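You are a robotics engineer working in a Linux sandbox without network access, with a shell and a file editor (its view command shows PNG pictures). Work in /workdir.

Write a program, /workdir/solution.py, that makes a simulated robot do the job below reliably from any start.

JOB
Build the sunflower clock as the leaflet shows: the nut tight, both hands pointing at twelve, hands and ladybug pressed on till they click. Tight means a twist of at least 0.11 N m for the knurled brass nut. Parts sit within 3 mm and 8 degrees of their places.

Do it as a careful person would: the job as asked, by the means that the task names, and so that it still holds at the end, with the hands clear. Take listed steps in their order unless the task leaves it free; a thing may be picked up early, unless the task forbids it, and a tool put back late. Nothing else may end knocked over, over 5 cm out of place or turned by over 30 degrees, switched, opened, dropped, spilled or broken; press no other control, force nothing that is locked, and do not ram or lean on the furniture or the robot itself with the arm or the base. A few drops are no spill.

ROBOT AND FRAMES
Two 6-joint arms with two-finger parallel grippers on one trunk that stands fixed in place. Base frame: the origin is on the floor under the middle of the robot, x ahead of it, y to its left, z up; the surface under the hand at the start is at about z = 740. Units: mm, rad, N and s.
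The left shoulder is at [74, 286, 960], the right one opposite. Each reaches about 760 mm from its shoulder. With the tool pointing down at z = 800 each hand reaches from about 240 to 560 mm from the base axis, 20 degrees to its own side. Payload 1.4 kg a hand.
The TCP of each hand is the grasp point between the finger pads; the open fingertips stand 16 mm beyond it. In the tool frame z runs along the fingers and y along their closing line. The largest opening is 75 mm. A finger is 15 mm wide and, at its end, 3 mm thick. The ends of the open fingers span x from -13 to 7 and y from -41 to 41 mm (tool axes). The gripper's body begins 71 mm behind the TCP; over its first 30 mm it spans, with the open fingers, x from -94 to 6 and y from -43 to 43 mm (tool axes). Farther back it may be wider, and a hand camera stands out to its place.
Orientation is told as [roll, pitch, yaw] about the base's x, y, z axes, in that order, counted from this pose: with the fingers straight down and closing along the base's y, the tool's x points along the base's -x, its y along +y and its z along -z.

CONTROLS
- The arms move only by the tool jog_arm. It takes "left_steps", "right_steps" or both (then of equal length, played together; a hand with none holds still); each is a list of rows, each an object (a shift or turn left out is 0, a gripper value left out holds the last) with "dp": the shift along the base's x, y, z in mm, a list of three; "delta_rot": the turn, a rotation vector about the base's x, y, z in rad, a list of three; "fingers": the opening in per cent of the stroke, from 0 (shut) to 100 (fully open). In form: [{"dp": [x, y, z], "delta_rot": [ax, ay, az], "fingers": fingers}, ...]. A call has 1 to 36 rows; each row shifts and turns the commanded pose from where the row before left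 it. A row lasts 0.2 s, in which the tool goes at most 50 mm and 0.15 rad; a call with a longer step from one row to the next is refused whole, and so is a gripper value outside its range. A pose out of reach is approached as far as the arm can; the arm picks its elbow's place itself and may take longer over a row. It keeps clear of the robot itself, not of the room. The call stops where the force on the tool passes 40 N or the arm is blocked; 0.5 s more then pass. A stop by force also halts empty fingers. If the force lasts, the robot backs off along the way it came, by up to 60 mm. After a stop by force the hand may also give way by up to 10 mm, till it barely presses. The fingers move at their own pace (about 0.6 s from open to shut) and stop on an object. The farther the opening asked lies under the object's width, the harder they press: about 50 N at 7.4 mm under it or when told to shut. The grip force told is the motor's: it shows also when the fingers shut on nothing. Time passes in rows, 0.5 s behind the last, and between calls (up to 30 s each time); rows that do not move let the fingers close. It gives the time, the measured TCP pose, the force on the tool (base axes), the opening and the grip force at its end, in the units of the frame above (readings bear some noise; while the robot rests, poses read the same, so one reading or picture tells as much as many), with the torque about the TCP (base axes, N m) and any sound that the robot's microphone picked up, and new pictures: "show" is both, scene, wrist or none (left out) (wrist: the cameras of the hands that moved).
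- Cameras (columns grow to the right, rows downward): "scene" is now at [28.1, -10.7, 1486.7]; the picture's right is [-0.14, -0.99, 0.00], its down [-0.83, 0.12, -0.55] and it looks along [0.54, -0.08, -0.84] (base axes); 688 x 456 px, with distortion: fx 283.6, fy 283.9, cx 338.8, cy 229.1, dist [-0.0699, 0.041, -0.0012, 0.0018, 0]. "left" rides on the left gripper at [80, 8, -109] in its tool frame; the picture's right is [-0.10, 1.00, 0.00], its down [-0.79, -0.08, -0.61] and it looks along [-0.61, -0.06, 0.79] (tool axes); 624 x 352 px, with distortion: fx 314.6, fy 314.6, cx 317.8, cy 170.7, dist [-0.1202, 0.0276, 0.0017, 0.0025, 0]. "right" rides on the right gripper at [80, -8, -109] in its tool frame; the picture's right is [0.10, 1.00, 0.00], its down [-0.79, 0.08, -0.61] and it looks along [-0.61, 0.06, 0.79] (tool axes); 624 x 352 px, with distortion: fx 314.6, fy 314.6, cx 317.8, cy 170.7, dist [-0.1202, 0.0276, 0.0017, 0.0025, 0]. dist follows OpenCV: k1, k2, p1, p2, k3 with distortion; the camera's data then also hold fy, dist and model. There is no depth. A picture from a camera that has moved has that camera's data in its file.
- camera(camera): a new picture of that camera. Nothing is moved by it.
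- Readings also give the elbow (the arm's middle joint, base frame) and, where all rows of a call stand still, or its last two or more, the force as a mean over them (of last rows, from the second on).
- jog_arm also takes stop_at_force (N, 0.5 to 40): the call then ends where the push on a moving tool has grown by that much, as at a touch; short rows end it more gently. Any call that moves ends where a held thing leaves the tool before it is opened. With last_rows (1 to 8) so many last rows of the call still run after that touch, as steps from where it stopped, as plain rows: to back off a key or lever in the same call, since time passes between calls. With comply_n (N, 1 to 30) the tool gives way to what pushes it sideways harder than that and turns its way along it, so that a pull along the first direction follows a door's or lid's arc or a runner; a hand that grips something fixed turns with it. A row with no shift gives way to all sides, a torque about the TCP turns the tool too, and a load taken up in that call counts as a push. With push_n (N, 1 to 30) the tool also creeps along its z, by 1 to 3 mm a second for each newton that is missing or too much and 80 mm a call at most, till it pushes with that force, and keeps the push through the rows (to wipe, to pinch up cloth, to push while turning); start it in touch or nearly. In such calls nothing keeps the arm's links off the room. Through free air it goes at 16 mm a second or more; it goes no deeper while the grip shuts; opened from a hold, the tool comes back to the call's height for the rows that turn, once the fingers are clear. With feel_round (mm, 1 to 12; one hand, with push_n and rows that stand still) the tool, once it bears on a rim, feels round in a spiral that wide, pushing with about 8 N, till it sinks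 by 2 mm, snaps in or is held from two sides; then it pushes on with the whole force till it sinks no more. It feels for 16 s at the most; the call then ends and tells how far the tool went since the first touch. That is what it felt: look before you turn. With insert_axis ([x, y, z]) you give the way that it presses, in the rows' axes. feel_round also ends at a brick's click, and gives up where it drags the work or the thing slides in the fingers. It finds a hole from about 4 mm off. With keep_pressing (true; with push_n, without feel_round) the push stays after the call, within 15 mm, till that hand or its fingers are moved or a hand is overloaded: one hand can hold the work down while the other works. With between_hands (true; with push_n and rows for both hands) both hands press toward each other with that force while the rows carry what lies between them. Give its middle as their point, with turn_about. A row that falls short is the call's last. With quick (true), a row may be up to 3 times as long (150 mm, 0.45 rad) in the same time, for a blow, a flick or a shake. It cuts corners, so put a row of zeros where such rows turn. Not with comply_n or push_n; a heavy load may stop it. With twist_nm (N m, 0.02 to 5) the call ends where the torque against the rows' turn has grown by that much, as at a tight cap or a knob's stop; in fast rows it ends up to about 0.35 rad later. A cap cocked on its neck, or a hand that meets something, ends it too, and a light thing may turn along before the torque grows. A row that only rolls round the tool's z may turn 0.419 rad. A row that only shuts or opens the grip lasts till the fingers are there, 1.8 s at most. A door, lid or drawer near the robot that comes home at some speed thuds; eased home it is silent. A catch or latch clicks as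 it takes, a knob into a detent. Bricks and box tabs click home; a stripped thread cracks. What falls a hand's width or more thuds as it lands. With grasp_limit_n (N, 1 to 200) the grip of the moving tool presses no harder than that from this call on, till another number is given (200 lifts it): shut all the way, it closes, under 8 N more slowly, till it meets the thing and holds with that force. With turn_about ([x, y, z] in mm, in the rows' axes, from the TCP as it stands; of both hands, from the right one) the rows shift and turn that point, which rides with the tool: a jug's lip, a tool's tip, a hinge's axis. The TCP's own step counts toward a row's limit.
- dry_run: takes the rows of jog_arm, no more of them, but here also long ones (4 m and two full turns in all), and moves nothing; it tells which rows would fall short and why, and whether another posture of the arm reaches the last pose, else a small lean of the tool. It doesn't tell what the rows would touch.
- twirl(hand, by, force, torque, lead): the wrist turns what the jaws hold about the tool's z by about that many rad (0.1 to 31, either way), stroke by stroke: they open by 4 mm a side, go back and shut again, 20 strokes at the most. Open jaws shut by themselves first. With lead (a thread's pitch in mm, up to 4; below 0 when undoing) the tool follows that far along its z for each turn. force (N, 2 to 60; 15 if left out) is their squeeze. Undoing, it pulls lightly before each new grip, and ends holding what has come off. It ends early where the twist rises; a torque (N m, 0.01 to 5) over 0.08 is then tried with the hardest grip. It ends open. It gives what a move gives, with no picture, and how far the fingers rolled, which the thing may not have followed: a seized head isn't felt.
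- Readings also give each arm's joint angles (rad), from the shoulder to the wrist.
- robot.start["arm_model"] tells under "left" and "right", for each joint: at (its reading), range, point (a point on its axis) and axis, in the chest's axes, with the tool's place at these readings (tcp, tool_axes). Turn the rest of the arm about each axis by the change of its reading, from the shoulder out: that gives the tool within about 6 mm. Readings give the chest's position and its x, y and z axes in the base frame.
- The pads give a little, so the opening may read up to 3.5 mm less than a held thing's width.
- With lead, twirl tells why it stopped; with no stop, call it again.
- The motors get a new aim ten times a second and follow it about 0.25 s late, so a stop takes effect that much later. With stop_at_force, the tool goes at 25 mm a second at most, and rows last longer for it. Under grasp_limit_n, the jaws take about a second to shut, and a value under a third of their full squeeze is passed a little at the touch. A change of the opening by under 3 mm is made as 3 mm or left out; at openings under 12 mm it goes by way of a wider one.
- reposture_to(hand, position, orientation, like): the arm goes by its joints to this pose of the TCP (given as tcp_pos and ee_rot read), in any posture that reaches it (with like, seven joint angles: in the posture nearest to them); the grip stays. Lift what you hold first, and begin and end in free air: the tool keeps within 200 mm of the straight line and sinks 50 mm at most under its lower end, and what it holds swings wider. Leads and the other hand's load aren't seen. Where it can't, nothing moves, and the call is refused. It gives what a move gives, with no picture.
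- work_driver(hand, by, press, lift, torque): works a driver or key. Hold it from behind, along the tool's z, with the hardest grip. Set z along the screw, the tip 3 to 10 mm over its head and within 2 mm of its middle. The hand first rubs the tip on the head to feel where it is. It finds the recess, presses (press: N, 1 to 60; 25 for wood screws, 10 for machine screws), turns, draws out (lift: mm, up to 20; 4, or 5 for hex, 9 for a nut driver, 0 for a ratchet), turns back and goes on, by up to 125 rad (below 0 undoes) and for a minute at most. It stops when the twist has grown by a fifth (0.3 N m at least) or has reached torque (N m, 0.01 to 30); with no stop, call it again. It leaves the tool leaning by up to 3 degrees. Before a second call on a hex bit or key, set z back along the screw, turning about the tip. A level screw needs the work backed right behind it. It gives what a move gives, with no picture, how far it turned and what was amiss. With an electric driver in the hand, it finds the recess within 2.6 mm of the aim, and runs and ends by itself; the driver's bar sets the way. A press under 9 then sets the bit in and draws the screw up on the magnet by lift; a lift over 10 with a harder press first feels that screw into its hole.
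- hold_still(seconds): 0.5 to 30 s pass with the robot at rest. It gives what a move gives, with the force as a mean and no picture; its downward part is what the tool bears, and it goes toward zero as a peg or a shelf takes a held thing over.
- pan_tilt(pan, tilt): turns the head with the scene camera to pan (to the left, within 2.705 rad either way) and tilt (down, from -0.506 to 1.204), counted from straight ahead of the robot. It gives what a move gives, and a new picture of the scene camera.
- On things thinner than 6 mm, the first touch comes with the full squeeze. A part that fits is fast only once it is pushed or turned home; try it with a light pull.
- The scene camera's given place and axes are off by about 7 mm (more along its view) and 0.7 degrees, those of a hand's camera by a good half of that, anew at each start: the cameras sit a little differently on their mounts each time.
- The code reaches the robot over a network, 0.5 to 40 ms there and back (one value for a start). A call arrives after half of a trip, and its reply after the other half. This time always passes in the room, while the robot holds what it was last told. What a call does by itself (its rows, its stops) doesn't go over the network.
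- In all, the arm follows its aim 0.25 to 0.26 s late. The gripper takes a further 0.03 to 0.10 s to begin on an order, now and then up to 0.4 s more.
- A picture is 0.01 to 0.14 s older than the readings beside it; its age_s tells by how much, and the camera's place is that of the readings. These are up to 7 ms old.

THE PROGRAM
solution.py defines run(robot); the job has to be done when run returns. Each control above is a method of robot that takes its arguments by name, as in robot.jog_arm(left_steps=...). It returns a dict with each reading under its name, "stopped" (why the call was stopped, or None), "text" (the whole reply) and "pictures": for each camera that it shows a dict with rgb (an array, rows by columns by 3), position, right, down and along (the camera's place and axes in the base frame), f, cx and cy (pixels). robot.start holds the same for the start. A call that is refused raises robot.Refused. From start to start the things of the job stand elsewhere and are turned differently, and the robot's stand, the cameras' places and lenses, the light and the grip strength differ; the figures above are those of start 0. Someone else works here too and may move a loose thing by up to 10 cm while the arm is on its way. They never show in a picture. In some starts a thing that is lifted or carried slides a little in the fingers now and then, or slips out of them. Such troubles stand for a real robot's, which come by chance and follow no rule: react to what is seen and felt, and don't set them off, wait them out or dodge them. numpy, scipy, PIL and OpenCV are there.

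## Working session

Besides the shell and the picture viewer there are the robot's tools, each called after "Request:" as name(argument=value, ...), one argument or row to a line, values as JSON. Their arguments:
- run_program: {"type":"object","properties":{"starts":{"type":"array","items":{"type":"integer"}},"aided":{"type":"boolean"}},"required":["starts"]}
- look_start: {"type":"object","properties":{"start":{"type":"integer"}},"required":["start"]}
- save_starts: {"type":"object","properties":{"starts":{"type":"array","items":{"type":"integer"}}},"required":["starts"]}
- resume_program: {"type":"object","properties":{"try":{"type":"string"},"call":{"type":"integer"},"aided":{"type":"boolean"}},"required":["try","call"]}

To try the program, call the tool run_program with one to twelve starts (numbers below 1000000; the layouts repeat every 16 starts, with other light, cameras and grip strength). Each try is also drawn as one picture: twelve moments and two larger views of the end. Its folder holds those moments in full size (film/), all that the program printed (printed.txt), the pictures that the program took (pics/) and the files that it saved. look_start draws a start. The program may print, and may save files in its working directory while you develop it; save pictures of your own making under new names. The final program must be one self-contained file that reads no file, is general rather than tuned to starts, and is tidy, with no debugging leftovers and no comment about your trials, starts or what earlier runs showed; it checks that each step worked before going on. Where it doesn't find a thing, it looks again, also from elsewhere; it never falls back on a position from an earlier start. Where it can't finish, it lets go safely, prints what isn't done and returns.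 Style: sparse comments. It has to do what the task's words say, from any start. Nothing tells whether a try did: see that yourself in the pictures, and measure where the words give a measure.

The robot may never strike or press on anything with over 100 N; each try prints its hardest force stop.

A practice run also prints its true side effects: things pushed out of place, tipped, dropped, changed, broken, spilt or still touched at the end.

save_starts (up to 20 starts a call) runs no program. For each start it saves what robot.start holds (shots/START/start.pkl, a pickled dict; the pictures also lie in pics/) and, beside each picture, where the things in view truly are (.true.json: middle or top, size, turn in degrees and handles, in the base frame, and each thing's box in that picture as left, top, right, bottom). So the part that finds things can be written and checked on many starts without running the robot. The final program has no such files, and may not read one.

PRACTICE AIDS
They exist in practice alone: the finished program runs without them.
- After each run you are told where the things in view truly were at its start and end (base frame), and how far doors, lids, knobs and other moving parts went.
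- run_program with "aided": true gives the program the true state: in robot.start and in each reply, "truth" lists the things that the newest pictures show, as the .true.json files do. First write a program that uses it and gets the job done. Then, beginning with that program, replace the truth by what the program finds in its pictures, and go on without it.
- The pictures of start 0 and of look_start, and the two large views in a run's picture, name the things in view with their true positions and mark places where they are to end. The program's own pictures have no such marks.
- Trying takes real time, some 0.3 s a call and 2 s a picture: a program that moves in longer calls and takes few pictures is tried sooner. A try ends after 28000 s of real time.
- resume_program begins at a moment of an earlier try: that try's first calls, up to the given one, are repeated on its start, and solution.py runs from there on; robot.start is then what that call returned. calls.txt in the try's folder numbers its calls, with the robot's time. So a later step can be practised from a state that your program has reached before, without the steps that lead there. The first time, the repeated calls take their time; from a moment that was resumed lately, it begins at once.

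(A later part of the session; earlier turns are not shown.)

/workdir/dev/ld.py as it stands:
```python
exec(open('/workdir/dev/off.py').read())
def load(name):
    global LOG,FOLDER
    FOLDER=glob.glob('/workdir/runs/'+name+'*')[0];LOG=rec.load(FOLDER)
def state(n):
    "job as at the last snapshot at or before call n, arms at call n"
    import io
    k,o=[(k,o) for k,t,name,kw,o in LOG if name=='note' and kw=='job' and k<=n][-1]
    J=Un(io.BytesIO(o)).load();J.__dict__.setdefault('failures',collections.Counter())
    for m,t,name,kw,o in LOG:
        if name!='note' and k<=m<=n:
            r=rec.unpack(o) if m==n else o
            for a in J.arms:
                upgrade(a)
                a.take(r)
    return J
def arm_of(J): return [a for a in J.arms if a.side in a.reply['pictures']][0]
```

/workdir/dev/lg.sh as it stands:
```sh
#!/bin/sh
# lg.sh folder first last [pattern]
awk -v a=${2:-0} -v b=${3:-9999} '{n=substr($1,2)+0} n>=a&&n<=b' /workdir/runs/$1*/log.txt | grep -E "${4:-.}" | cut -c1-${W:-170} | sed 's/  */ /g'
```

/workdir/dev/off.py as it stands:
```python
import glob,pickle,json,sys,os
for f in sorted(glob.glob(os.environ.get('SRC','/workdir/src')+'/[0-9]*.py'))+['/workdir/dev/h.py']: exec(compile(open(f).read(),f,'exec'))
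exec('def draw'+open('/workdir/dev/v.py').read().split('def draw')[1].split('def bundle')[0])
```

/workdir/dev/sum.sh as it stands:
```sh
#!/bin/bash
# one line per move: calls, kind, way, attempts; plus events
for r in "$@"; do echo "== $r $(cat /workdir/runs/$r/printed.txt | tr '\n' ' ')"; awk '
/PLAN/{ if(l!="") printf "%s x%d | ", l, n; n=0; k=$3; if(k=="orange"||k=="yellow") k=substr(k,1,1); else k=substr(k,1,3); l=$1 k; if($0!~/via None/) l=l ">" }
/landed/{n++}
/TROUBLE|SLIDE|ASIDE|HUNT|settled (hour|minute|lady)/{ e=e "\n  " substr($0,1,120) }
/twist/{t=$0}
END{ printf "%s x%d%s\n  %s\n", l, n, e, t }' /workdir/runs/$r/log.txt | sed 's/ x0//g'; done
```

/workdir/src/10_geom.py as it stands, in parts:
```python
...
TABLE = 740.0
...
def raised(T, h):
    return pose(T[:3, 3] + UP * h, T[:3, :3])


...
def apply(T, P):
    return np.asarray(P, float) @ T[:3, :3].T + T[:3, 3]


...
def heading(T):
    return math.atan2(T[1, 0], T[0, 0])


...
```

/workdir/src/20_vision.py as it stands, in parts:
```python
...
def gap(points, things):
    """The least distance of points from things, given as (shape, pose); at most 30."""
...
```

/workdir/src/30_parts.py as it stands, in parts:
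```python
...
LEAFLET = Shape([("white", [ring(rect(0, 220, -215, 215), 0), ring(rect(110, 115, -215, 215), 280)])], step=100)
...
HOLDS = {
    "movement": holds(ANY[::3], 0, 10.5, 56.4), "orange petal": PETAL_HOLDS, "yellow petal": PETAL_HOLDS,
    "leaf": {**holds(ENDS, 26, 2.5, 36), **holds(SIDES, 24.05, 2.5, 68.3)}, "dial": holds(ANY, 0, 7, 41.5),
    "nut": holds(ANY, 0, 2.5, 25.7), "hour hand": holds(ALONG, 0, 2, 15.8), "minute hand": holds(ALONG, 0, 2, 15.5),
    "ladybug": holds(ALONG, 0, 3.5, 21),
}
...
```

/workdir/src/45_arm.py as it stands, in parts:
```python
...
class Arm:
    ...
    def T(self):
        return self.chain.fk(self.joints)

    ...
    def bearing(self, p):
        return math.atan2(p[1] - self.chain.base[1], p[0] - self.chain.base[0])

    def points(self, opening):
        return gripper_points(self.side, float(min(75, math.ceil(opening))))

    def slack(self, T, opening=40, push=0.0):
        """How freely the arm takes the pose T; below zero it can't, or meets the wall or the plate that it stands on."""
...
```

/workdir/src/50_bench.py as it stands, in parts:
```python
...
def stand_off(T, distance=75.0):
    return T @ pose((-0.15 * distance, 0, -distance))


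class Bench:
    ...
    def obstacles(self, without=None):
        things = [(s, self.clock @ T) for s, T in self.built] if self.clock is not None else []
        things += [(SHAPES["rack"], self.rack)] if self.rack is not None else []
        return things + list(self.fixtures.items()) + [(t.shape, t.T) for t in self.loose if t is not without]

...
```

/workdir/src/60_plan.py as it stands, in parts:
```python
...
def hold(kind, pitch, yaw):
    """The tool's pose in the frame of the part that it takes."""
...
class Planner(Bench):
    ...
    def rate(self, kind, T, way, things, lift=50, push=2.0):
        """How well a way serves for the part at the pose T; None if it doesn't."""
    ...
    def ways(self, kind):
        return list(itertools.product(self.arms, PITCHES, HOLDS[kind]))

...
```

Request:
run_program(
  starts=[112,114,117,118],
  aided=true,
)

```text
start 112: the program ran to its end; ended at 1016 s after 499 calls; force stops 0; side effects: none; picture: runs/045_start112/film.png
truly, at the start (base frame, mm): green clock back middle [411.0, -200.0, 758.0], turned -90.0 degrees; black clock movement middle [497.0, -407.0, 772.0], turned -102.0 degrees; orange petal middle [262.0, 14.0, 747.0], turned -147.0 degrees; yellow petal middle [269.0, -66.0, 747.0], turned 47.0 degrees; yellow petal middle [270.0, 196.0, 747.0], turned 86.0 degrees; orange petal middle [394.0, -58.0, 747.0], turned 84.0 degrees; yellow petal middle [342.0, 83.0, 747.0], turned -99.0 degrees; yellow petal middle [650.0, 106.0, 747.0], turned -130.0 degrees; orange petal middle [291.0, 299.0, 747.0], turned 85.0 degrees; yellow petal middle [479.0, -71.0, 747.0], turned -159.0 degrees; yellow petal middle [566.0, 209.0, 747.0], turned -1.0 degrees; orange petal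 middle [383.0, 268.0, 747.0], turned 97.0 degrees; yellow petal middle [496.0, 26.0, 747.0], turned 123.0 degrees; yellow petal middle [420.0, 78.0, 747.0], turned -87.0 degrees; brown clock dial middle [558.0, -563.0, 771.0], turned -114.0 degrees; green leaf middle [277.0, -326.0, 747.0], turned -2.0 degrees
truly, at the end (base frame, mm): green clock back middle [409.0, -202.0, 758.0], turned -91.0 degrees; orange petal middle [369.0, -201.0, 763.0], turned 179.0 degrees; yellow petal middle [414.0, -125.0, 763.0], turned 119.0 degrees; yellow petal middle [535.0, -247.0, 763.0], turned -30.0 degrees; orange petal middle [547.0, -204.0, 763.0], turned -1.0 degrees; yellow petal middle [381.0, -246.0, 763.0], turned -151.0 degrees; yellow petal middle [503.0, -126.0, 763.0], turned 60.0 degrees; orange petal middle [459.0, -114.0, 763.0], turned 90.0 degrees; yellow petal middle [502.0, -280.0, 763.0], turned -61.0 degrees; yellow petal middle [536.0, -159.0, 763.0], turned 29.0 degrees; orange petal middle [458.0, -291.0, 763.0], turned -91.0 degrees; yellow petal middle [382.0, -157.0, 763.0], turned 149.0 degrees; yellow petal middle [413.0, -279.0, 763.0], turned -121.0 degrees; brown clock dial middle [458.0, -203.0, 778.0], turned -90.0 degrees; green leaf middle [312.0, -244.0, 762.0], turned -91.0 degrees; green leaf middle [313.0, -158.0, 762.0], turned 89.0 degrees
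real 1892 s, 499 calls

start 114: the program ran to its end; ended at 1032 s after 564 calls; force stops 0; side effects: none; picture: runs/045_start114/film.png
truly, at the start (base frame, mm): green clock back middle [411.0, -100.0, 758.0], turned -90.0 degrees; black clock movement middle [450.0, -322.0, 772.0], turned 133.0 degrees; orange petal middle [396.0, 95.0, 747.0], turned -165.0 degrees; yellow petal middle [345.0, 33.0, 747.0], turned -175.0 degrees; yellow petal middle [322.0, 400.0, 747.0], turned -15.0 degrees; orange petal middle [344.0, 320.0, 747.0], turned 114.0 degrees; yellow petal middle [266.0, 311.0, 747.0], turned 62.0 degrees; yellow petal middle [290.0, 109.0, 747.0], turned -149.0 degrees; orange petal middle [589.0, 83.0, 747.0], turned -88.0 degrees; yellow petal middle [581.0, -240.0, 747.0], turned -54.0 degrees; yellow petal middle [409.0, 197.0, 747.0], turned -95.0 degrees; orange petal middle [447.0, 24.0, 747.0], turned -175.0 degrees; yellow petal middle [575.0, 224.0, 747.0], turned -44.0 degrees; yellow petal middle [631.0, -63.0, 747.0], turned 101.0 degrees; brown clock dial middle [589.0, -478.0, 771.0], turned -101.0 degrees; green leaf middle [290.0, -297.0, 747.0], turned -107.0 degrees
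truly, at the end (base frame, mm): green clock back middle [410.0, -103.0, 758.0], turned -90.0 degrees; black clock movement middle [459.0, -103.0, 780.0], turned -91.0 degrees; orange petal middle [370.0, -104.0, 763.0], turned -179.0 degrees; yellow petal middle [415.0, -180.0, 763.0], turned -120.0 degrees; yellow petal middle [503.0, -180.0, 763.0], turned -61.0 degrees; orange petal middle [459.0, -14.0, 763.0], turned 90.0 degrees; yellow petal middle [382.0, -59.0, 763.0], turned 150.0 degrees; yellow petal middle [503.0, -26.0, 763.0], turned 60.0 degrees; orange petal middle [548.0, -103.0, 763.0], turned 0.0 degrees; yellow petal middle [536.0, -59.0, 763.0], turned 29.0 degrees; yellow petal middle [414.0, -26.0, 763.0], turned 120.0 degrees; orange petal middle [459.0, -193.0, 763.0], turned -91.0 degrees; yellow petal middle [382.0, -148.0, 763.0], turned -150.0 degrees; yellow petal middle [536.0, -148.0, 763.0], turned -30.0 degrees; brown clock dial middle [459.0, -104.0, 778.0], turned -89.0 degrees; green leaf middle [314.0, -61.0, 762.0], turned 90.0 degrees
real 2145 s, 564 calls

start 117: the program ran to its end; ended at 1205 s after 562 calls; force stops 0; side effects: none; picture: runs/045_start117/film.png
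truly, at the start (base frame, mm): green clock back middle [409.0, -36.0, 758.0], turned -89.0 degrees; black clock movement middle [428.0, -211.0, 772.0], turned -122.0 degrees; orange petal middle [341.0, 104.0, 747.0], turned 164.0 degrees; yellow petal middle [524.0, 273.0, 747.0], turned 36.0 degrees; yellow petal middle [362.0, 538.0, 747.0], turned -88.0 degrees; orange petal middle [359.0, 193.0, 747.0], turned 92.0 degrees; yellow petal middle [268.0, 289.0, 747.0], turned 39.0 degrees; yellow petal middle [424.0, 426.0, 747.0], turned -110.0 degrees; orange petal middle [374.0, 285.0, 747.0], turned 60.0 degrees; yellow petal middle [535.0, 357.0, 747.0], turned 7.0 degrees; yellow petal middle [287.0, 191.0, 747.0], turned 29.0 degrees; orange petal middle [510.0, 193.0, 747.0], turned 172.0 degrees; yellow petal middle [605.0, 150.0, 747.0], turned -63.0 degrees; yellow petal middle [476.0, 105.0, 747.0], turned -7.0 degrees; brown clock dial middle [562.0, -387.0, 771.0], turned -123.0 degrees; green leaf middle [281.0, -194.0, 747.0], turned -102.0 degrees
truly, at the end (base frame, mm): green clock back middle [395.0, -89.0, 758.0], turned -112.0 degrees; black clock movement middle [441.0, -107.0, 780.0], turned -113.0 degrees; orange petal middle [408.0, -189.0, 763.0], turned -112.0 degrees; yellow petal middle [453.0, -195.0, 763.0], turned -82.0 degrees; yellow petal middle [386.0, -37.0, 763.0], turned 128.0 degrees; orange petal middle [523.0, -140.0, 763.0], turned -22.0 degrees; yellow petal middle [353.0, -119.0, 763.0], turned -173.0 degrees; yellow petal middle [428.0, -19.0, 763.0], turned 98.0 degrees; orange petal middle [474.0, -25.0, 763.0], turned 68.0 degrees; yellow petal middle [371.0, -161.0, 763.0], turned -142.0 degrees; yellow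 petal middle [529.0, -95.0, 763.0], turned 7.0 degrees; orange petal middle [358.0, -73.0, 763.0], turned 157.0 degrees; yellow petal middle [510.0, -52.0, 763.0], turned 38.0 degrees; yellow petal middle [496.0, -176.0, 763.0], turned -52.0 degrees; brown clock dial middle [441.0, -108.0, 778.0], turned -111.0 degrees; green leaf middle [291.0, -94.0, 762.0], turned -112.0 degrees
real 2227 s, 562 calls

start 118: the program ran to its end; ended at 1049 s after 530 calls; force stops 0; side effects: none; picture: runs/045_start118/film.png
truly, at the start (base frame, mm): green clock back middle [441.0, -76.0, 758.0], turned -99.0 degrees; black clock movement middle [614.0, -254.0, 772.0], turned 96.0 degrees; orange petal middle [341.0, 84.0, 747.0], turned 68.0 degrees; yellow petal middle [363.0, 402.0, 747.0], turned -172.0 degrees; yellow petal middle [677.0, 286.0, 747.0], turned 58.0 degrees; orange petal middle [375.0, 333.0, 747.0], turned -19.0 degrees; yellow petal middle [304.0, 187.0, 747.0], turned -98.0 degrees; yellow petal middle [389.0, 218.0, 747.0], turned 113.0 degrees; orange petal middle [523.0, 206.0, 747.0], turned -114.0 degrees; yellow petal middle [690.0, 172.0, 747.0], turned 19.0 degrees; yellow petal middle [535.0, 344.0, 747.0], turned -150.0 degrees; orange petal middle [662.0, 47.0, 747.0], turned -7.0 degrees; yellow petal middle [499.0, 100.0, 747.0], turned 5.0 degrees; yellow petal middle [671.0, -96.0, 747.0], turned 123.0 degrees; brown clock dial middle [618.0, -476.0, 771.0], turned -99.0 degrees; green leaf middle [347.0, -267.0, 747.0], turned -150.0 degrees
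truly, at the end (base frame, mm): green clock back middle [403.0, -66.0, 758.0], turned -148.0 degrees; black clock movement middle [428.0, -107.0, 780.0], turned -148.0 degrees; orange petal middle [354.0, -154.0, 763.0], turned -148.0 degrees; yellow petal middle [470.0, -28.0, 763.0], turned 63.0 degrees; yellow petal middle [507.0, -148.0, 763.0], turned -28.0 degrees; orange petal middle [504.0, -59.0, 763.0], turned 33.0 degrees; yellow petal middle [340.0, -111.0, 763.0], turned -176.0 degrees; yellow petal middle [350.0, -66.0, 763.0], turned 152.0 degrees; orange petal middle [380.0, -32.0, 763.0], turned 125.0 degrees; yellow petal middle [388.0, -185.0, 763.0], turned -118.0 degrees; yellow petal middle [425.0, -18.0, 763.0], turned 94.0 degrees; orange petal middle [476.0, -182.0, 763.0], turned -57.0 degrees; yellow petal middle [518.0, -103.0, 763.0], turned 3.0 degrees; yellow petal middle [433.0, -195.0, 763.0], turned -88.0 degrees; brown clock dial middle [428.0, -107.0, 778.0], turned -147.0 degrees; green leaf middle [315.0, -8.0, 762.0], turned -148.0 degrees
real 1990 s, 530 calls
```

```bash
cd /workdir; dev/sum.sh 045_start112 045_start114 045_start117 045_start118
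```

```text
== 045_start112 real 1892 s, 499 calls 
[9]mov x1 | [24]o x1 | [41]o x1 | [55]o> | [60]o> | [68]o> | [76]o x1 | [91]o | [100]o x1 | [116]y x1 | [130]y x1 | [145]y x1 | [160]y x1 | [174]y x1 | [192]y x1 | [211]y> | [220]y x1 | [235]y> | [246]y | [254]y x1 | [270]lea x1 | [290]lea x1 | [306]dia | [308]dia | [309]dia x1 | [328]nut x1 | [418]hou x1 | [444]min x1 | [463]lad | [464]lad> | [472]lad x2
  [91] ASIDE yellow petal
  [249] TROUBLE the yellow petal isn't under the fingers
  [444]   settled hour hand 0.84 0.84 0.84 0.39 0.39 88 [-0.1 -0.2  0.   0.  -0.4  0.4]
  [463]   settled minute hand 0.89 0.46 0.91 0.39 0.47 112 [ 0.2  0.1  0.  -0.1 -0.2 -0.4]
  [498]   settled ladybug 0.90 0.93 0.89 0.90 0.88 46 [ 0.2  0.4 -0.  -0.  -0.   0.7]
  [415]   twist [20. 19. 17. 17. 12.] False
== 045_start114 real 2145 s, 564 calls 
[9]mov x1 | [23]o x1 | [42]o | [47]o x1 | [67]o x2 | [89]o> | [98]o x1 | [119]y x1 | [135]y x1 | [156]y x2 | [184]y x1 | [202]y x1 | [217]y x1 | [232]y> | [242]y x1 | [268]y> | [278]y x2 | [316]lea x2 | [340]lea x2 | [363]dia | [365]dia | [366]dia> | [374]dia x1 | [393]nut x1 | [496]hou x1 | [517]min x1 | [535]lad x2
  [517]   settled hour hand 0.83 0.84 0.85 0.44 0.85 81 [ 0.3 -0.1  0.  -0.  -0.2 -3.4]
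  [535]   settled minute hand 0.91 0.92 0.91 0.50 0.38 94 [ 0.5 -0.1  0.   0.2  0.1  0.1]
  [563]   settled ladybug 0.61 0.53 0.57 0.51 0.57 53 [ 0.3  0.4 -0.  -0.   0.1  0.1]
  [493]   twist [24.8 22.9 24.9 20.9 21.9] False
== 045_start117 real 2227 s, 562 calls 
[9]mov x1 | [24]o x1 | [47]o | [52]o x2 | [73]o x1 | [87]o | [96]o> | [105]o x1 | [121]y | [129]y x1 | [143]y x1 | [157]y | [167]y x1 | [184]y> | [192]y x1 | [210]y x1 | [227]y> | [236]y x2 | [261]y x1 | [277]y> | [288]y x1 | [305]lea x1 | [321]lea x1 | [342]dia | [352]dia | [363]dia | [365]dia | [366]dia> | [375]dia x1 | [392]nut x1 | [487]hou x1 | [505]min x1 | [523]lad> | [524]lad> | [525]lad | [530]lad> | [531]lad> | [532]lad> | [541]lad x1
  [87] SLIDE [-21.3 -79.6  -0.8  -0.2  -0.1 -22.9] []
  [124] TROUBLE the yellow petal isn't under the fingers
  [162] TROUBLE the left arm was stopped: stopped in row 5 (left hand): the held thing left the tool; the commanded pose i
  [343] TROUBLE a orange petal has left its seat
  [352] HUNT orange petal [ 407.2 -189.4  755. ] 0
  [354] TROUBLE a orange petal has left its seat
  [363] HUNT orange petal [359.6 -70.3 755. ] 0
  [505]   settled hour hand 0.65 0.65 0.65 0.32 0.29 105 [ 0.4  0.3  0.1 -0.  -0.4  0.7]
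  [523]   settled minute hand 0.78 0.46 0.80 0.37 0.33 122 [ 1.   0.1  0.1 -0.1 -0.3 -0.9]
  [525] TROUBLE the ladybug can't be brought to its seat
  [561]   settled ladybug 0.62 0.63 0.62 0.64 0.63 68 [-1.2 -0.1 -0.  -0.  -0.1  1.6]
  [484]   twist [24. 23. 20. 19. 19.] False
== 045_start118 real 1990 s, 530 calls 
[9]mov> | [17]mov x1 | [40]o x1 | [54]o | [59]o x1 | [76]o x1 | [91]o> | [100]o x1 | [117]y | [124]y x1 | [141]y x1 | [158]y x1 | [172]y x1 | [188]y> | [199]y x1 | [214]y> | [224]y x1 | [239]y | [247]y> | [257]y x1 | [272]y> | [282]y x1 | [302]lea x1 | [317]lea x1 | [336]dia | [338]dia x1 | [356]nut x1 | [452]hou x1 | [472]min x2 | [505]lad x1
  [119] TROUBLE the yellow petal isn't under the fingers
  [239] SLIDE [-56.2 -28.9  -2.    0.4  -0.2 -51.6] []
  [472]   settled hour hand 0.78 0.78 0.84 0.37 0.37 117 [ 0.7  0.   0.1 -0.1 -0.1  0.5]
  [505]   settled minute hand 0.78 0.74 0.78 0.33 0.32 135 [ 0.1  0.2  0.1  0.1 -0.2 -0.1]
  [529]   settled ladybug 0.62 0.63 0.60 0.63 0.60 67 [-1.   0.7 -0.  -0.1 -0.2  0.6]
  [449]   twist [21. 16. 20. 14. 15.] False
```

View /workdir/runs/045_start118/film.png

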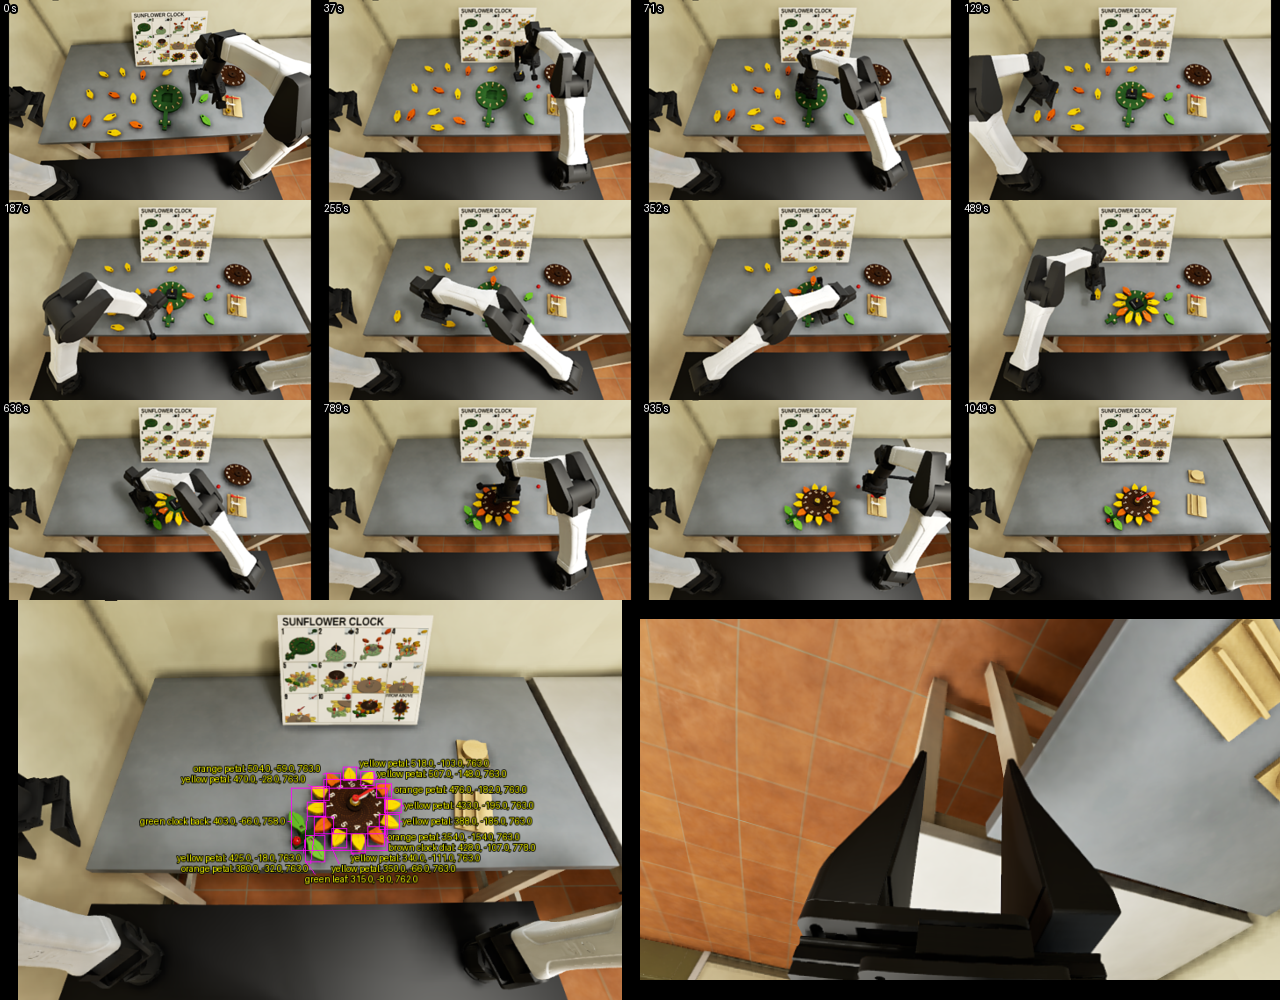

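```bash
cd /workdir && export W=140; dev/lg.sh 045_start112 246 256 | grep -v settled; echo; dev/lg.sh 045_start117 121 131| grep -v settled; echo;  dev/lg.sh 045_start118 117 126| grep -v settled; echo; dev/lg.sh 045_start117 157 170| grep -v settled
```

```text
[246] yellow petal 0.99 0.30 88 [ 0.3 0.6 0.4 -0.1 -0. 0.2]
[246] PLAN yellow petal [339.1 -77.5] ('right', -0.2, 0) seat [34. 58.9] via None
[248] yellow petal 0.95 0.29 85 [ 2. 1.3 1.2 0.1 -0.2 1.3]
[249] yellow petal 0.00 0 [-0. 0. -0. 0. 0. 0.]
[249] TROUBLE the yellow petal isn't under the fingers
[254] survey [] [('nut', array([ 309., -517.])), ('hou', array([ 353., -517.])), ('min', array([ 395., -517.])), ('yel', array([ 263., -134.
[254] PLAN yellow petal [ 263.1 -134.4] ('right', -0.35, 0) seat [34. 58.9] via None
[255] yellow petal 1.00 0.37 69 [-7.3 3.9 0.4 0. -0.1 -3.3]
[256] yellow petal 0.97 72 [-0.6 0. 1.8 0.1 -0.2 0. ]

[121] clock 0.92 92 [ 0.9 0.1 0.4 0. -0.1 -0.1]
[121] PLAN yellow petal [249.8 277.4] ('left', 0.0, 0) seat [-58.9 -34. ] via None
[123] yellow petal 1.00 0.26 95 [ 0.1 -0.2 -3.1 -0.1 0.2 0.6]
[124] yellow petal 0.00 0 [-0. 0. 0. 0. 0. -0.]
[124] TROUBLE the yellow petal isn't under the fingers
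[129] survey [] [('nut', array([ 275., -379.])), ('hou', array([ 313., -357.])), ('min', array([ 350., -336.])), ('yel', array([266., 183.])
[129] PLAN yellow petal [358.1 555.6] ('left', -0.2, 3.14) seat [-58.9 34. ] via None
[130] yellow petal 0.98 0.33 79 [-8.3 0.7 -2.5 -0. 0. 1.5]
[131] yellow petal 0.99 69 [ 1.8 0. 1.7 -0. 0.1 0.3]

[117] clock 0.96 115 [ 0.2 0.1 0.8 0. -0.1 -0. ]
[117] PLAN yellow petal [305. 213.5] ('right', -0.35, 3.14) seat [-34. -58.9] via None
[118] yellow petal 0.84 0.42 70 [-3.2 -1.6 1.9 0. -0.2 8.4]
[118] yellow petal 0.97 0.36 69 [ 0.9 -0. 3.3 -0. 0.1 -0.3]
[119] yellow petal 0.00 0 [ 0. 0. 0. 0. -0. -0.]
[119] TROUBLE the yellow petal isn't under the fingers
[124] survey [] [('nut', array([ 391., -385.])), ('hou', array([ 433., -397.])), ('min', array([ 474., -407.])), ('yel', array([376., 408.])
[124] PLAN yellow petal [323.1 155.6] ('right', -0.2, 3.14) seat [-34. -58.9] via None
[125] yellow petal 0.96 0.34 78 [-3. -1.1 2.9 0. 0.1 7.8]
[126] yellow petal 0.95 67 [ 0.3 -1.9 1.1 -0. 0. 0.5]

[157] clock 0.76 268 [ 0.9 1.3 1. -0.1 -0.1 0.2]
[157] PLAN yellow petal [428.1 443.1] ('left', -0.2, 3.14) seat [-34. 58.9] via None
[158] yellow petal 0.85 0.24 55 [ 3.1 -3. -3. 0.1 0.4 7.2]
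[158] yellow petal 0.97 0.34 79 [-7.1 -1.2 -2.4 -0. -0.1 9.8]
[159] yellow petal 0.95 67 [ 0.9 -0.4 0.6 0. -0. 0.3]
[160] miss [-0.5 -0.5 0.8 -0.1 0.3 -0.1]
[161] yellow petal 0.95 51 [-0.7 0.1 0.4 0. 0.7 -0. ]
[162] TROUBLE the left arm was stopped: stopped in row 5 (left hand): the held thing left the tool; the commanded pose is now the measured o
[167] survey [] [('nut', array([ 275., -383.])), ('hou', array([ 313., -361.])), ('min', array([ 350., -340.])), ('yel', array([266., 178.])
[167] PLAN yellow petal [440.6 423.1] ('left', -0.35, 3.14) seat [-34. 58.9] via None
[168] yellow petal 0.28 0.24 24 [ 4.1 0.7 -0.3 -0. 0. -5.4]
[168] yellow petal 0.65 0.24 38 [ 2.8 3.2 -0.1 0. 0.1 -5.5]
[168] yellow petal 0.94 0.37 65 [-9.1 -4.5 -2.3 -0.1 -0.1 4.1]
[169] yellow petal 0.98 61 [ 0.2 0.4 0.4 -0. 0.1 0.4]
[170] miss [ 1.4 -1.7 -0.4 -0.2 -0.3 -0.1]
```

```bash
cd /workdir && export W=140; dev/lg.sh 045_start117 342 366; echo; dev/lg.sh 045_start117 523 545
```

```text
[342] clock 0.65 320 [-0.7 -1. 0.5 0. -0. -0.2]
[342] settled leaf 0.88 0.87 0.86 0.48 85 [-1.1 0.3 -0.5 -0.2 8.2 0.2]
[342] settled orange petal 0.93 0.87 0.73 0.68 64 [-0.1 -0.5 -0.2 -0.2 4.4 -1. ]
[342] settled yellow petal 1.00 0.99 0.99 0.98 96 [ 0. 0.2 0.7 -0.7 5.1 -1.5]
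[342] settled yellow petal 0.00 0.00 0.00 0.00 0 [-0. -0. 0. 0. 6.9 0. ]
[342] settled orange petal 0.00 0.00 0.00 0.00 0 [-0. -0. 0. -0. 6.9 0. ]
[342] settled orange petal 0.00 0.00 0.00 0.00 0 [-0. 0. 0. 0. 6.9 -0. ]
[342] settled yellow petal 0.00 0.00 0.00 0.00 0 [-0. 0. 0. 0. 6.9 0. ]
[342] settled yellow petal 0.00 0.00 0.00 0.00 0 [-0. 0. 0. 0. 6.9 0. ]
[342] settled yellow petal 0.00 0.00 0.00 0.00 0 [-0. -0. 0. -0. 6.9 0. ]
[342] settled orange petal 0.91 0.89 0.89 0.93 72 [-0.7 -0.3 0.1 -0.4 9.6 -0.4]
[342] settled yellow petal 0.95 0.94 0.95 0.94 90 [-0.1 0.6 0.1 -0.6 3.2 -1.3]
[342] settled yellow petal 0.00 0.00 0.00 0.00 0 [ 0. 0. -0. -0. 6.9 0. ]
[342] settled yellow petal 0.75 0.73 0.79 0.13 36 [-0.1 0. -0.1 -0.2 7.6 -0.5]
[342] settled leaf 0.89 0.89 0.98 0.88 4 [-0.6 0. 0.1 -0. 14.6 -0.2]
[342] settled leaf 0.88 0.87 0.86 0.48 85 [-1.1 0.3 -0.5 -0.2 8.2 0.2]
[342] PLAN dial [ 555.8 -386.2] ('right', 0.0, 1.57) seat [0. 0.] via None
[343] clock 0.56 933 [ 0.2 -2.8 -0.1 -1. -0.3 0.1]
[343] settled yellow petal 1.00 0.99 1.00 0.98 94 [-0.3 -0.1 0.2 0. 5.8 -0.9]
[343] settled orange petal 0.81 0.80 0.86 0.88 45 [-0.9 0.3 1.8 -0.1 22.4 -0.7]
[343] TROUBLE a orange petal has left its seat
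[351] survey [('orange petal', 1)] [('nut', array([ 275., -379.])), ('hou', array([ 313., -357.])), ('min', array([ 350., -336.])), ('dia', 
[352] clock 0.57 854 [-2.2 -0.5 -1.5 0.1 0.5 -0.1]
[352] settled orange petal 0.82 0.82 0.85 0.84 100 [-0.4 0.4 -0.2 0.7 8.6 0.2]
[352] HUNT orange petal [ 407.2 -189.4 755. ] 0
[352] PLAN dial [ 551.8 -382.2] ('right', 0.0, 1.57) seat [0. 0.] via None
[353] clock 0.53 893 [ 2.6 0.1 1.3 -0.2 -0.6 0.1]
[353] settled orange petal 1.00 0.92 1.00 1.00 87 [-0.3 -0.3 0. 0.2 9.6 0.2]
[353] settled yellow petal 0.93 0.92 0.89 0.83 94 [-0.4 0.3 -0.1 -0.2 7.1 1. ]
[353] settled yellow petal 0.95 0.97 0.76 0.72 62 [ 0.7 -0.1 -0.1 0.4 5.1 -0.6]
[353] settled yellow petal 0.88 0.86 0.82 0.78 78 [ 0. 0.1 -0.1 -0.5 7.8 0.5]
[353] settled yellow petal 1.00 0.86 0.93 0.74 23 [-0.1 -0.2 -0.1 0. 6.4 -0.3]
[353] settled leaf 0.84 0.75 0.84 0.84 93 [-0.4 0.1 -0.2 0.1 8.8 -0.7]
[353] settled orange petal 0.85 0.84 0.55 0.56 74 [ 0.1 0. 0.3 -0.1 1.1 -0.9]
[353] settled yellow petal 0.97 0.97 1.00 0.95 57 [-0.6 -0.1 0. 0.1 4.8 -1.1]
[353] settled orange petal 0.87 0.84 0.89 0.86 73 [-0.1 0.2 0. 0.1 8.8 -0.4]
[353] settled yellow petal 0.92 0.93 0.93 0.57 79 [-0.1 0.4 0.1 -0.2 3.1 -0.1]
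[353] settled yellow petal 1.00 0.92 1.00 1.00 55 [-0.2 0.7 0.1 -0.1 7.2 0.2]
[353] settled leaf 0.77 0.76 0.65 0.61 50 [-0.6 0.3 0. -0.2 6. -0.7]
[353] settled yellow petal 0.94 0.96 0.94 0.94 95 [-0.2 -0.1 0.1 -0.1 5.9 -0.9]
[353] settled orange petal 0.91 0.86 0.86 0.86 55 [ 0.5 -0.1 0.1 -0.1 7.1 -0.9]
[354] clock 0.57 789 [ 0. 4. -2.1 1.1 -0.1 -0.3]
[354] settled orange petal 0.87 0.85 0.83 0.81 62 [-0. -0.3 -0.1 0.2 10.4 0.5]
[354] settled yellow petal 0.97 0.98 0.99 0.99 64 [-0.2 0.3 0. -0.1 5.5 0.5]
[354] settled yellow petal 0.94 0.90 0.98 0.95 36 [-0.1 0.3 0.1 0.1 6.5 1.1]
[354] settled yellow petal 1.00 0.87 1.00 0.98 97 [-0.2 -0.1 0.1 -0.2 9.3 -0. ]
[354] settled yellow petal 0.92 0.91 0.91 0.91 71 [-0.3 -0.5 -0. 0.2 7.7 0.2]
[354] settled leaf 0.00 0.00 0.00 0.00 0 [ 0. 0. 0. -0. 6.9 0. ]
[354] settled orange petal 0.88 0.91 0.91 0.97 65 [-2. -0.2 2.2 0.3 18.9 -2. ]
[354] TROUBLE a orange petal has left its seat
[362] survey [('orange petal', 1)] [('nut', array([ 275., -375.])), ('hou', array([ 313., -353.])), ('min', array([ 350., -332.])), ('dia', 
[363] clock 0.61 884 [-1.4 -2.9 1.8 -0.4 0.6 0.3]
[363] settled orange petal 0.92 0.94 0.85 0.68 97 [-0.4 -0.4 0.2 -0.3 4.2 -1.3]
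[363] HUNT orange petal [359.6 -70.3 755. ] 0
[363] PLAN dial [ 555.8 -378.2] ('right', 0.0, 1.57) seat [0. 0.] via None
[364] clock 0.59 986 [ 1.5 -0.5 0.3 -0.6 -0.4 0.1]
[364] settled leaf 0.86 0.79 0.88 0.88 92 [-0.4 -0. -0.2 0.2 9. -0.9]
[364] settled yellow petal 1.00 1.00 1.00 0.94 53 [-0.7 -0.3 0. 0.1 4.8 -1.4]
[364] settled orange petal 0.94 0.90 0.96 0.93 73 [-0.2 -0. 0. 0. 8.6 -0. ]
[364] settled yellow petal 0.93 0.92 0.91 0.57 79 [-0.3 0.4 0.1 -0.2 2.9 -0.2]
[364] settled yellow petal 0.99 0.94 0.99 1.00 59 [-0.3 0.6 0.1 -0.2 7.5 0.4]
[364] settled leaf 0.76 0.74 0.66 0.60 53 [-0.5 0.2 0. -0.2 6.1 -0.5]
[364] settled yellow petal 0.95 0.95 0.96 0.96 94 [-0.2 -0.1 0.2 -0.1 5.7 -1. ]
[364] settled orange petal 0.87 0.78 0.88 0.78 54 [ 0.4 -0. 0.1 0. 7.7 0.2]
[364] settled orange petal 0.97 0.86 0.98 0.99 86 [-0.1 -0.4 0. 0.2 8.6 -0.1]
[364] settled yellow petal 0.90 0.83 0.90 0.77 94 [-0.3 0.2 -0. -0.1 7. 1. ]
[364] settled yellow petal 0.97 0.98 0.76 0.77 60 [ 0.9 -0.2 -0.1 0.3 5.1 -0.7]
[364] settled yellow petal 0.85 0.87 0.78 0.76 75 [-0. 0.2 -0.1 -0.3 8.2 0.4]
[364] settled yellow petal 0.99 0.91 0.65 0.65 27 [-0. -0.3 -0. 0. 6.4 -0.8]
[364] settled orange petal 0.92 0.95 0.54 0.52 73 [ 0. 0. 0.3 -0. 0.7 -1. ]
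[365] clock 0.56 784 [-0.2 3.2 -2.3 0.9 -0.1 -0.3]
[365] settled leaf 0.00 0.00 0.00 0.00 0 [ 0. 0. 0. -0. 6.9 0. ]
[365] settled yellow petal 0.98 0.99 0.97 0.96 85 [-0.4 -0.1 0.2 -0.3 7.5 -2. ]
[365] settled orange petal 0.92 0.91 0.94 0.99 72 [-1.1 0.6 1.8 -1.2 9.7 -0.4]
[365] settled yellow petal 1.00 0.98 0.97 0.96 97 [ 0.3 0.7 0.2 -0.3 3.4 -0.8]
[365] settled yellow petal 0.82 0.77 0.82 0.79 52 [-0.1 0.3 -0.1 0. 7.5 0.9]
[365] settled leaf 0.00 0.00 0.00 0.00 0 [-0. -0. 0. 0. 6.9 0. ]
[365] settled yellow petal 0.75 0.70 0.74 0.74 70 [ 0. -0.1 0. 0.4 7.9 0.8]
[365] settled orange petal 0.99 0.94 1.00 1.00 83 [-0.3 0.2 -0. -0.1 9.8 0.5]
[365] settled orange petal 0.85 0.86 0.86 0.86 62 [-0. -0.5 -0.1 0.2 10.3 0.3]
[365] settled yellow petal 0.96 0.96 0.98 0.94 62 [-0. 0.2 0.1 -0.1 5.1 0.4]
[365] settled yellow petal 0.96 0.90 0.94 0.86 37 [0.1 0.1 0.1 0.1 6.6 0.9]
[365] settled yellow petal 1.00 0.90 1.00 1.00 97 [-0.3 -0.1 0. -0. 9.8 0.1]
[365] settled yellow petal 0.96 0.95 0.95 0.94 71 [-0.4 -0.8 -0.1 0.2 7.9 -0.3]
[365] settled orange petal 0.98 0.91 0.94 0.92 63 [-0.4 -0.4 0.2 -0.1 6.8 -1.7]
[365] PLAN dial [ 555.8 -378.2] ('right', 0.0, 1.57) seat [0. 0.] via None
[366] dial lead 0.26
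[366] dial 1.00 154 [ 6.5 -12.2 1.8 -0.5 -0. -33.6]
[366] PLAN dial [ 562.3 -390.4] ('right', 0.0, 4.71) seat [0. 0.] via [350. 120.]

[523] clock 0.56 340 [ 1. 1.3 -0.5 0.2 -0.5 0.2]
[523] settled minute hand 0.78 0.46 0.80 0.37 0.33 122 [ 1. 0.1 0.1 -0.1 -0.3 -0.9]
[523] PLAN ladybug [629.8 -97.7] ('right', -0.63, 3.69) seat [-172. 0.] via [ 290. -180.]
[524] ladybug 0.52 30 [-9.8 -0.4 0. 0. -0. 5. ]
[524] ladybug 0.60 36 [ -2.1 -3.3 0. 0. 0. -177.3]
[524] ladybug 0.75 35 [ 1.1 0.3 0. -0. -0. -0.3]
[524] PLAN ladybug [ 639.7 -102.9] ('right', -0.75, 0) seat [-172. 0.] via [ 290. -200.]
[525] ladybug 0.96 44 [ 0.3 -0.2 0. -0. -0. -0.9]
[525] PLAN ladybug [ 639.9 -103.2] None seat [-172. 0.] via None
[525] TROUBLE the ladybug can't be brought to its seat
[530] survey [] [('lad', array([627., -99.]))]
[530] PLAN ladybug [626.8 -99.2] ('right', -0.63, 3.69) seat [-172. 0.] via [ 290. -180.]
[531] ladybug 0.55 32 [-13.1 -1.5 0. 0. -0. 2.7]
[531] ladybug 0.80 45 [ 3.7 -13. 0. 0. -0. -11.7]
[531] ladybug 0.63 31 [ 0.9 -0.4 0. 0. 0. 3.7]
[531] PLAN ladybug [ 639.1 -105.2] ('right', -0.63, -0.55) seat [-172. 0.] via [ 290. -180.]
[532] ladybug 1.00 46 [ 1.9 -0.2 0. -0. 0. -107. ]
[532] PLAN ladybug [ 639.6 -103.4] ('right', -0.75, 0) seat [-172. 0.] via [ 290. -200.]
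[533] ladybug 0.98 45 [ 0.4 -0. 0. -0. 0. 1.4]
[535] ladybug 0.74 33 [ 3. 0. -0. 0. 0. 0.2]
[536] miss [ 0.3 1.9 0.3 0.2 -0.1 0. ]
[537] ladybug 0.32 10 [-0.9 0.4 -0.1 0. -0.1 -4.3]
[538] ladybug 0.89 28 [-0.1 0.2 -0.1 -0. -0.3 -4.3]
[541] ladybug 0.65 28 [-4.7 -0.2 -0. 0. -0. -4.9]
[541] ladybug 0.42 23 [ 2.2 -1.4 -0. -0. -0. 145. ]
[541] ladybug 0.78 34 [-0.3 -0. -0. 0. -0. -0.3]
[541] PLAN ladybug [ 287. -205.3] ('right', 0.0, 0.55) seat [-172. 0.] via None
[542] ladybug 0.70 37 [-0.1 -1.8 0. 0. -0. 1.1]
[542] ladybug 0.69 38 [-0. 0.6 0. 0. -0. 26.6]
[542] ladybug 0.73 39 [ 0. 0. 0. 0. -0. 1.5]
[543] ladybug 0.75 35 [ 0.5 1.1 -0. 0. 0. -2. ]
[544] miss [ 0.2 -0.4 0.7 0. 0.2 -0. ]
[545] ladybug 0.38 11 [ 1.2 0.7 0. -0. -0. 1. ]
```

```bash
cd /workdir && cat > /tmp/b1.py <<'EOF'
exec(open('/workdir/dev/ld.py').read())
load('045_start117');J=state(525)
t=[t for t in J.loose if t.kind=='ladybug'][0]
print(t.T[:3,3],heading(t.T),[ (a.side,a.bearing(t.T[:3,3])) for a in J.arms], J.fixtures[LEAFLET][:3,3])
for y in (0.85,-0.85,math.pi+.85,math.pi-.85,1.57,-1.57): HOLDS['ladybug'][y]=(0,3.5,21)
for way in J.ways('ladybug'):
    arm,pitch,yaw=way
    U=t.T@hold('ladybug',pitch,yaw);s=arm.slack(U,37,2)
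    if s>-0.03:
        P=arm.points(29)
        print(arm.side,pitch,round(yaw,2),'slack %.3f %.3f %.3f'%(s,arm.slack(raised(U,50)),arm.slack(stand_off(U),37)),'low %.1f'%(apply(U,P[-18:])[:,2].min()-TABLE),'room %.1f'%min(gap(apply(V,P),J.obstacles(t)) for V in (U,stand_off(U,20))),J.rate('ladybug',t.T,way,J.obstacles(t)))
EOF
python /tmp/b1.py; for r in runs/0[34]*; do [ -f $r/log.txt ] && grep -B1 -E "left its seat|isn't in its seat" $r/log.txt | grep -E "settled|TROUBLE" | sed "s|^|${r#runs/} |; s/  */ /g"; done
```

```text
045_start117 [343] settled orange petal 0.81 0.80 0.86 0.88 45 [-0.9 0.3 1.8 -0.1 22.4 -0.7]
045_start117 [343] TROUBLE a orange petal has left its seat
045_start117 [354] settled orange petal 0.88 0.91 0.91 0.97 65 [-2. -0.2 2.2 0.3 18.9 -2. ]
045_start117 [354] TROUBLE a orange petal has left its seatTraceback (most recent call last):
  File "/tmp/b1.py", line 3, in <module>
    t=[t for t in J.loose if t.kind=='ladybug'][0]
      ~~~~~~~~~~~~~~~~~~~~~~~~~~~~~~~~~~~~~~~~~^^^
IndexError: list index out of range
```

```bash
cd /workdir && sed -i "s/J=state(525)/J=state(524)/; s/^t=\[t for t in J.loose if t.kind=='ladybug'\]\[0\]/t=[t for t in J.loose if t.kind=='ladybug'][0];t.T=t.T@flat(.3,-.2,0,-0.9\/57.3)/" /tmp/b1.py && python /tmp/b1.py; for r in runs/0[234]*; do [ -f $r/log.txt ] && grep -E "settled (orange|yellow|leaf)" $r/log.txt | sed 's/\[ */[/g; s/\]//g;s/\[//g; s/ petal//' | awk -v r=$r 'NF==14{ if($8>45 && ($13>17||$13<-10||$11>2.5||$11<-2.5|| ($4<0.5&&$5<0.5&&$6<.5&&$7<.5))) print r,$0}'; done | sed 's/  */ /g'
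```

```text
[ 639.9 -103.2  740. ] -0.4984576961229874 [('right', 0.31114090064424377), ('left', -0.6046195935558798)] [718.4 -31.7 740. ]
right -0.63 0.55 slack 0.109 0.095 0.174 low 53.9 room -0.1 None
right -0.63 0.85 slack 0.120 0.107 0.186 low 53.9 room 8.0 -0.3365780405140293
right -0.75 0 slack 0.058 0.039 0.115 low 37.4 room 0.5 None
right -0.75 0.55 slack 0.177 0.170 0.245 low 37.4 room 0.2 None
right -0.75 0.85 slack 0.187 0.180 0.257 low 37.4 room 0.2 None
right -0.75 1.57 slack 0.079 0.065 0.136 low 37.4 room 30.0 -0.4876618889491329
right -0.85 0 slack 0.109 0.101 0.161 low 23.3 room -6.6 None
right -0.85 0.55 slack 0.218 0.215 0.291 low 23.3 room -2.1 None
right -0.85 0.85 slack 0.228 0.225 0.303 low 23.3 room -6.0 None
right -0.85 1.57 slack 0.127 0.120 0.182 low 23.2 room 30.0 -0.5462499682931834
right -0.92 0 slack 0.136 0.132 0.187 low 13.1 room -4.6 None
right -0.92 0.55 slack 0.242 0.241 0.318 low 13.1 room -4.1 None
right -0.92 0.85 slack 0.252 0.251 0.331 low 13.1 room -4.2 None
right -0.92 1.57 slack 0.153 0.149 0.207 low 13.1 room 29.7 -0.6151999682931835
right -0.98 0 slack 0.156 0.153 0.206 low 5.5 room -6.0 None
right -0.98 0.55 slack 0.259 0.260 0.339 low 5.5 room -11.0 None
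right -0.98 0.85 slack 0.269 0.271 0.352 low 5.5 room -5.6 None
right -0.98 1.57 slack 0.172 0.170 0.226 low 5.5 room 27.7 -0.6781999682931834
left -0.98 0 slack 0.048 0.051 0.203 low 5.5 room -3.1 None
runs/041_start72 56 settled orange 0.02 0.01 0.00 0.00 57 0. 0. -0. -0. 6.7 -0.1
runs/041_start72 56 settled orange 0.06 0.06 0.05 0.00 86 -0. 0. 0. -0. 6.7 0.2
runs/045_start117 320 settled leaf 0.70 0.64 0.69 0.75 97 -2.1 0.4 2.1 -0.4 20.7 0.3
runs/045_start117 354 settled orange 0.88 0.91 0.91 0.97 65 -2. -0.2 2.2 0.3 18.9 -2. 
```

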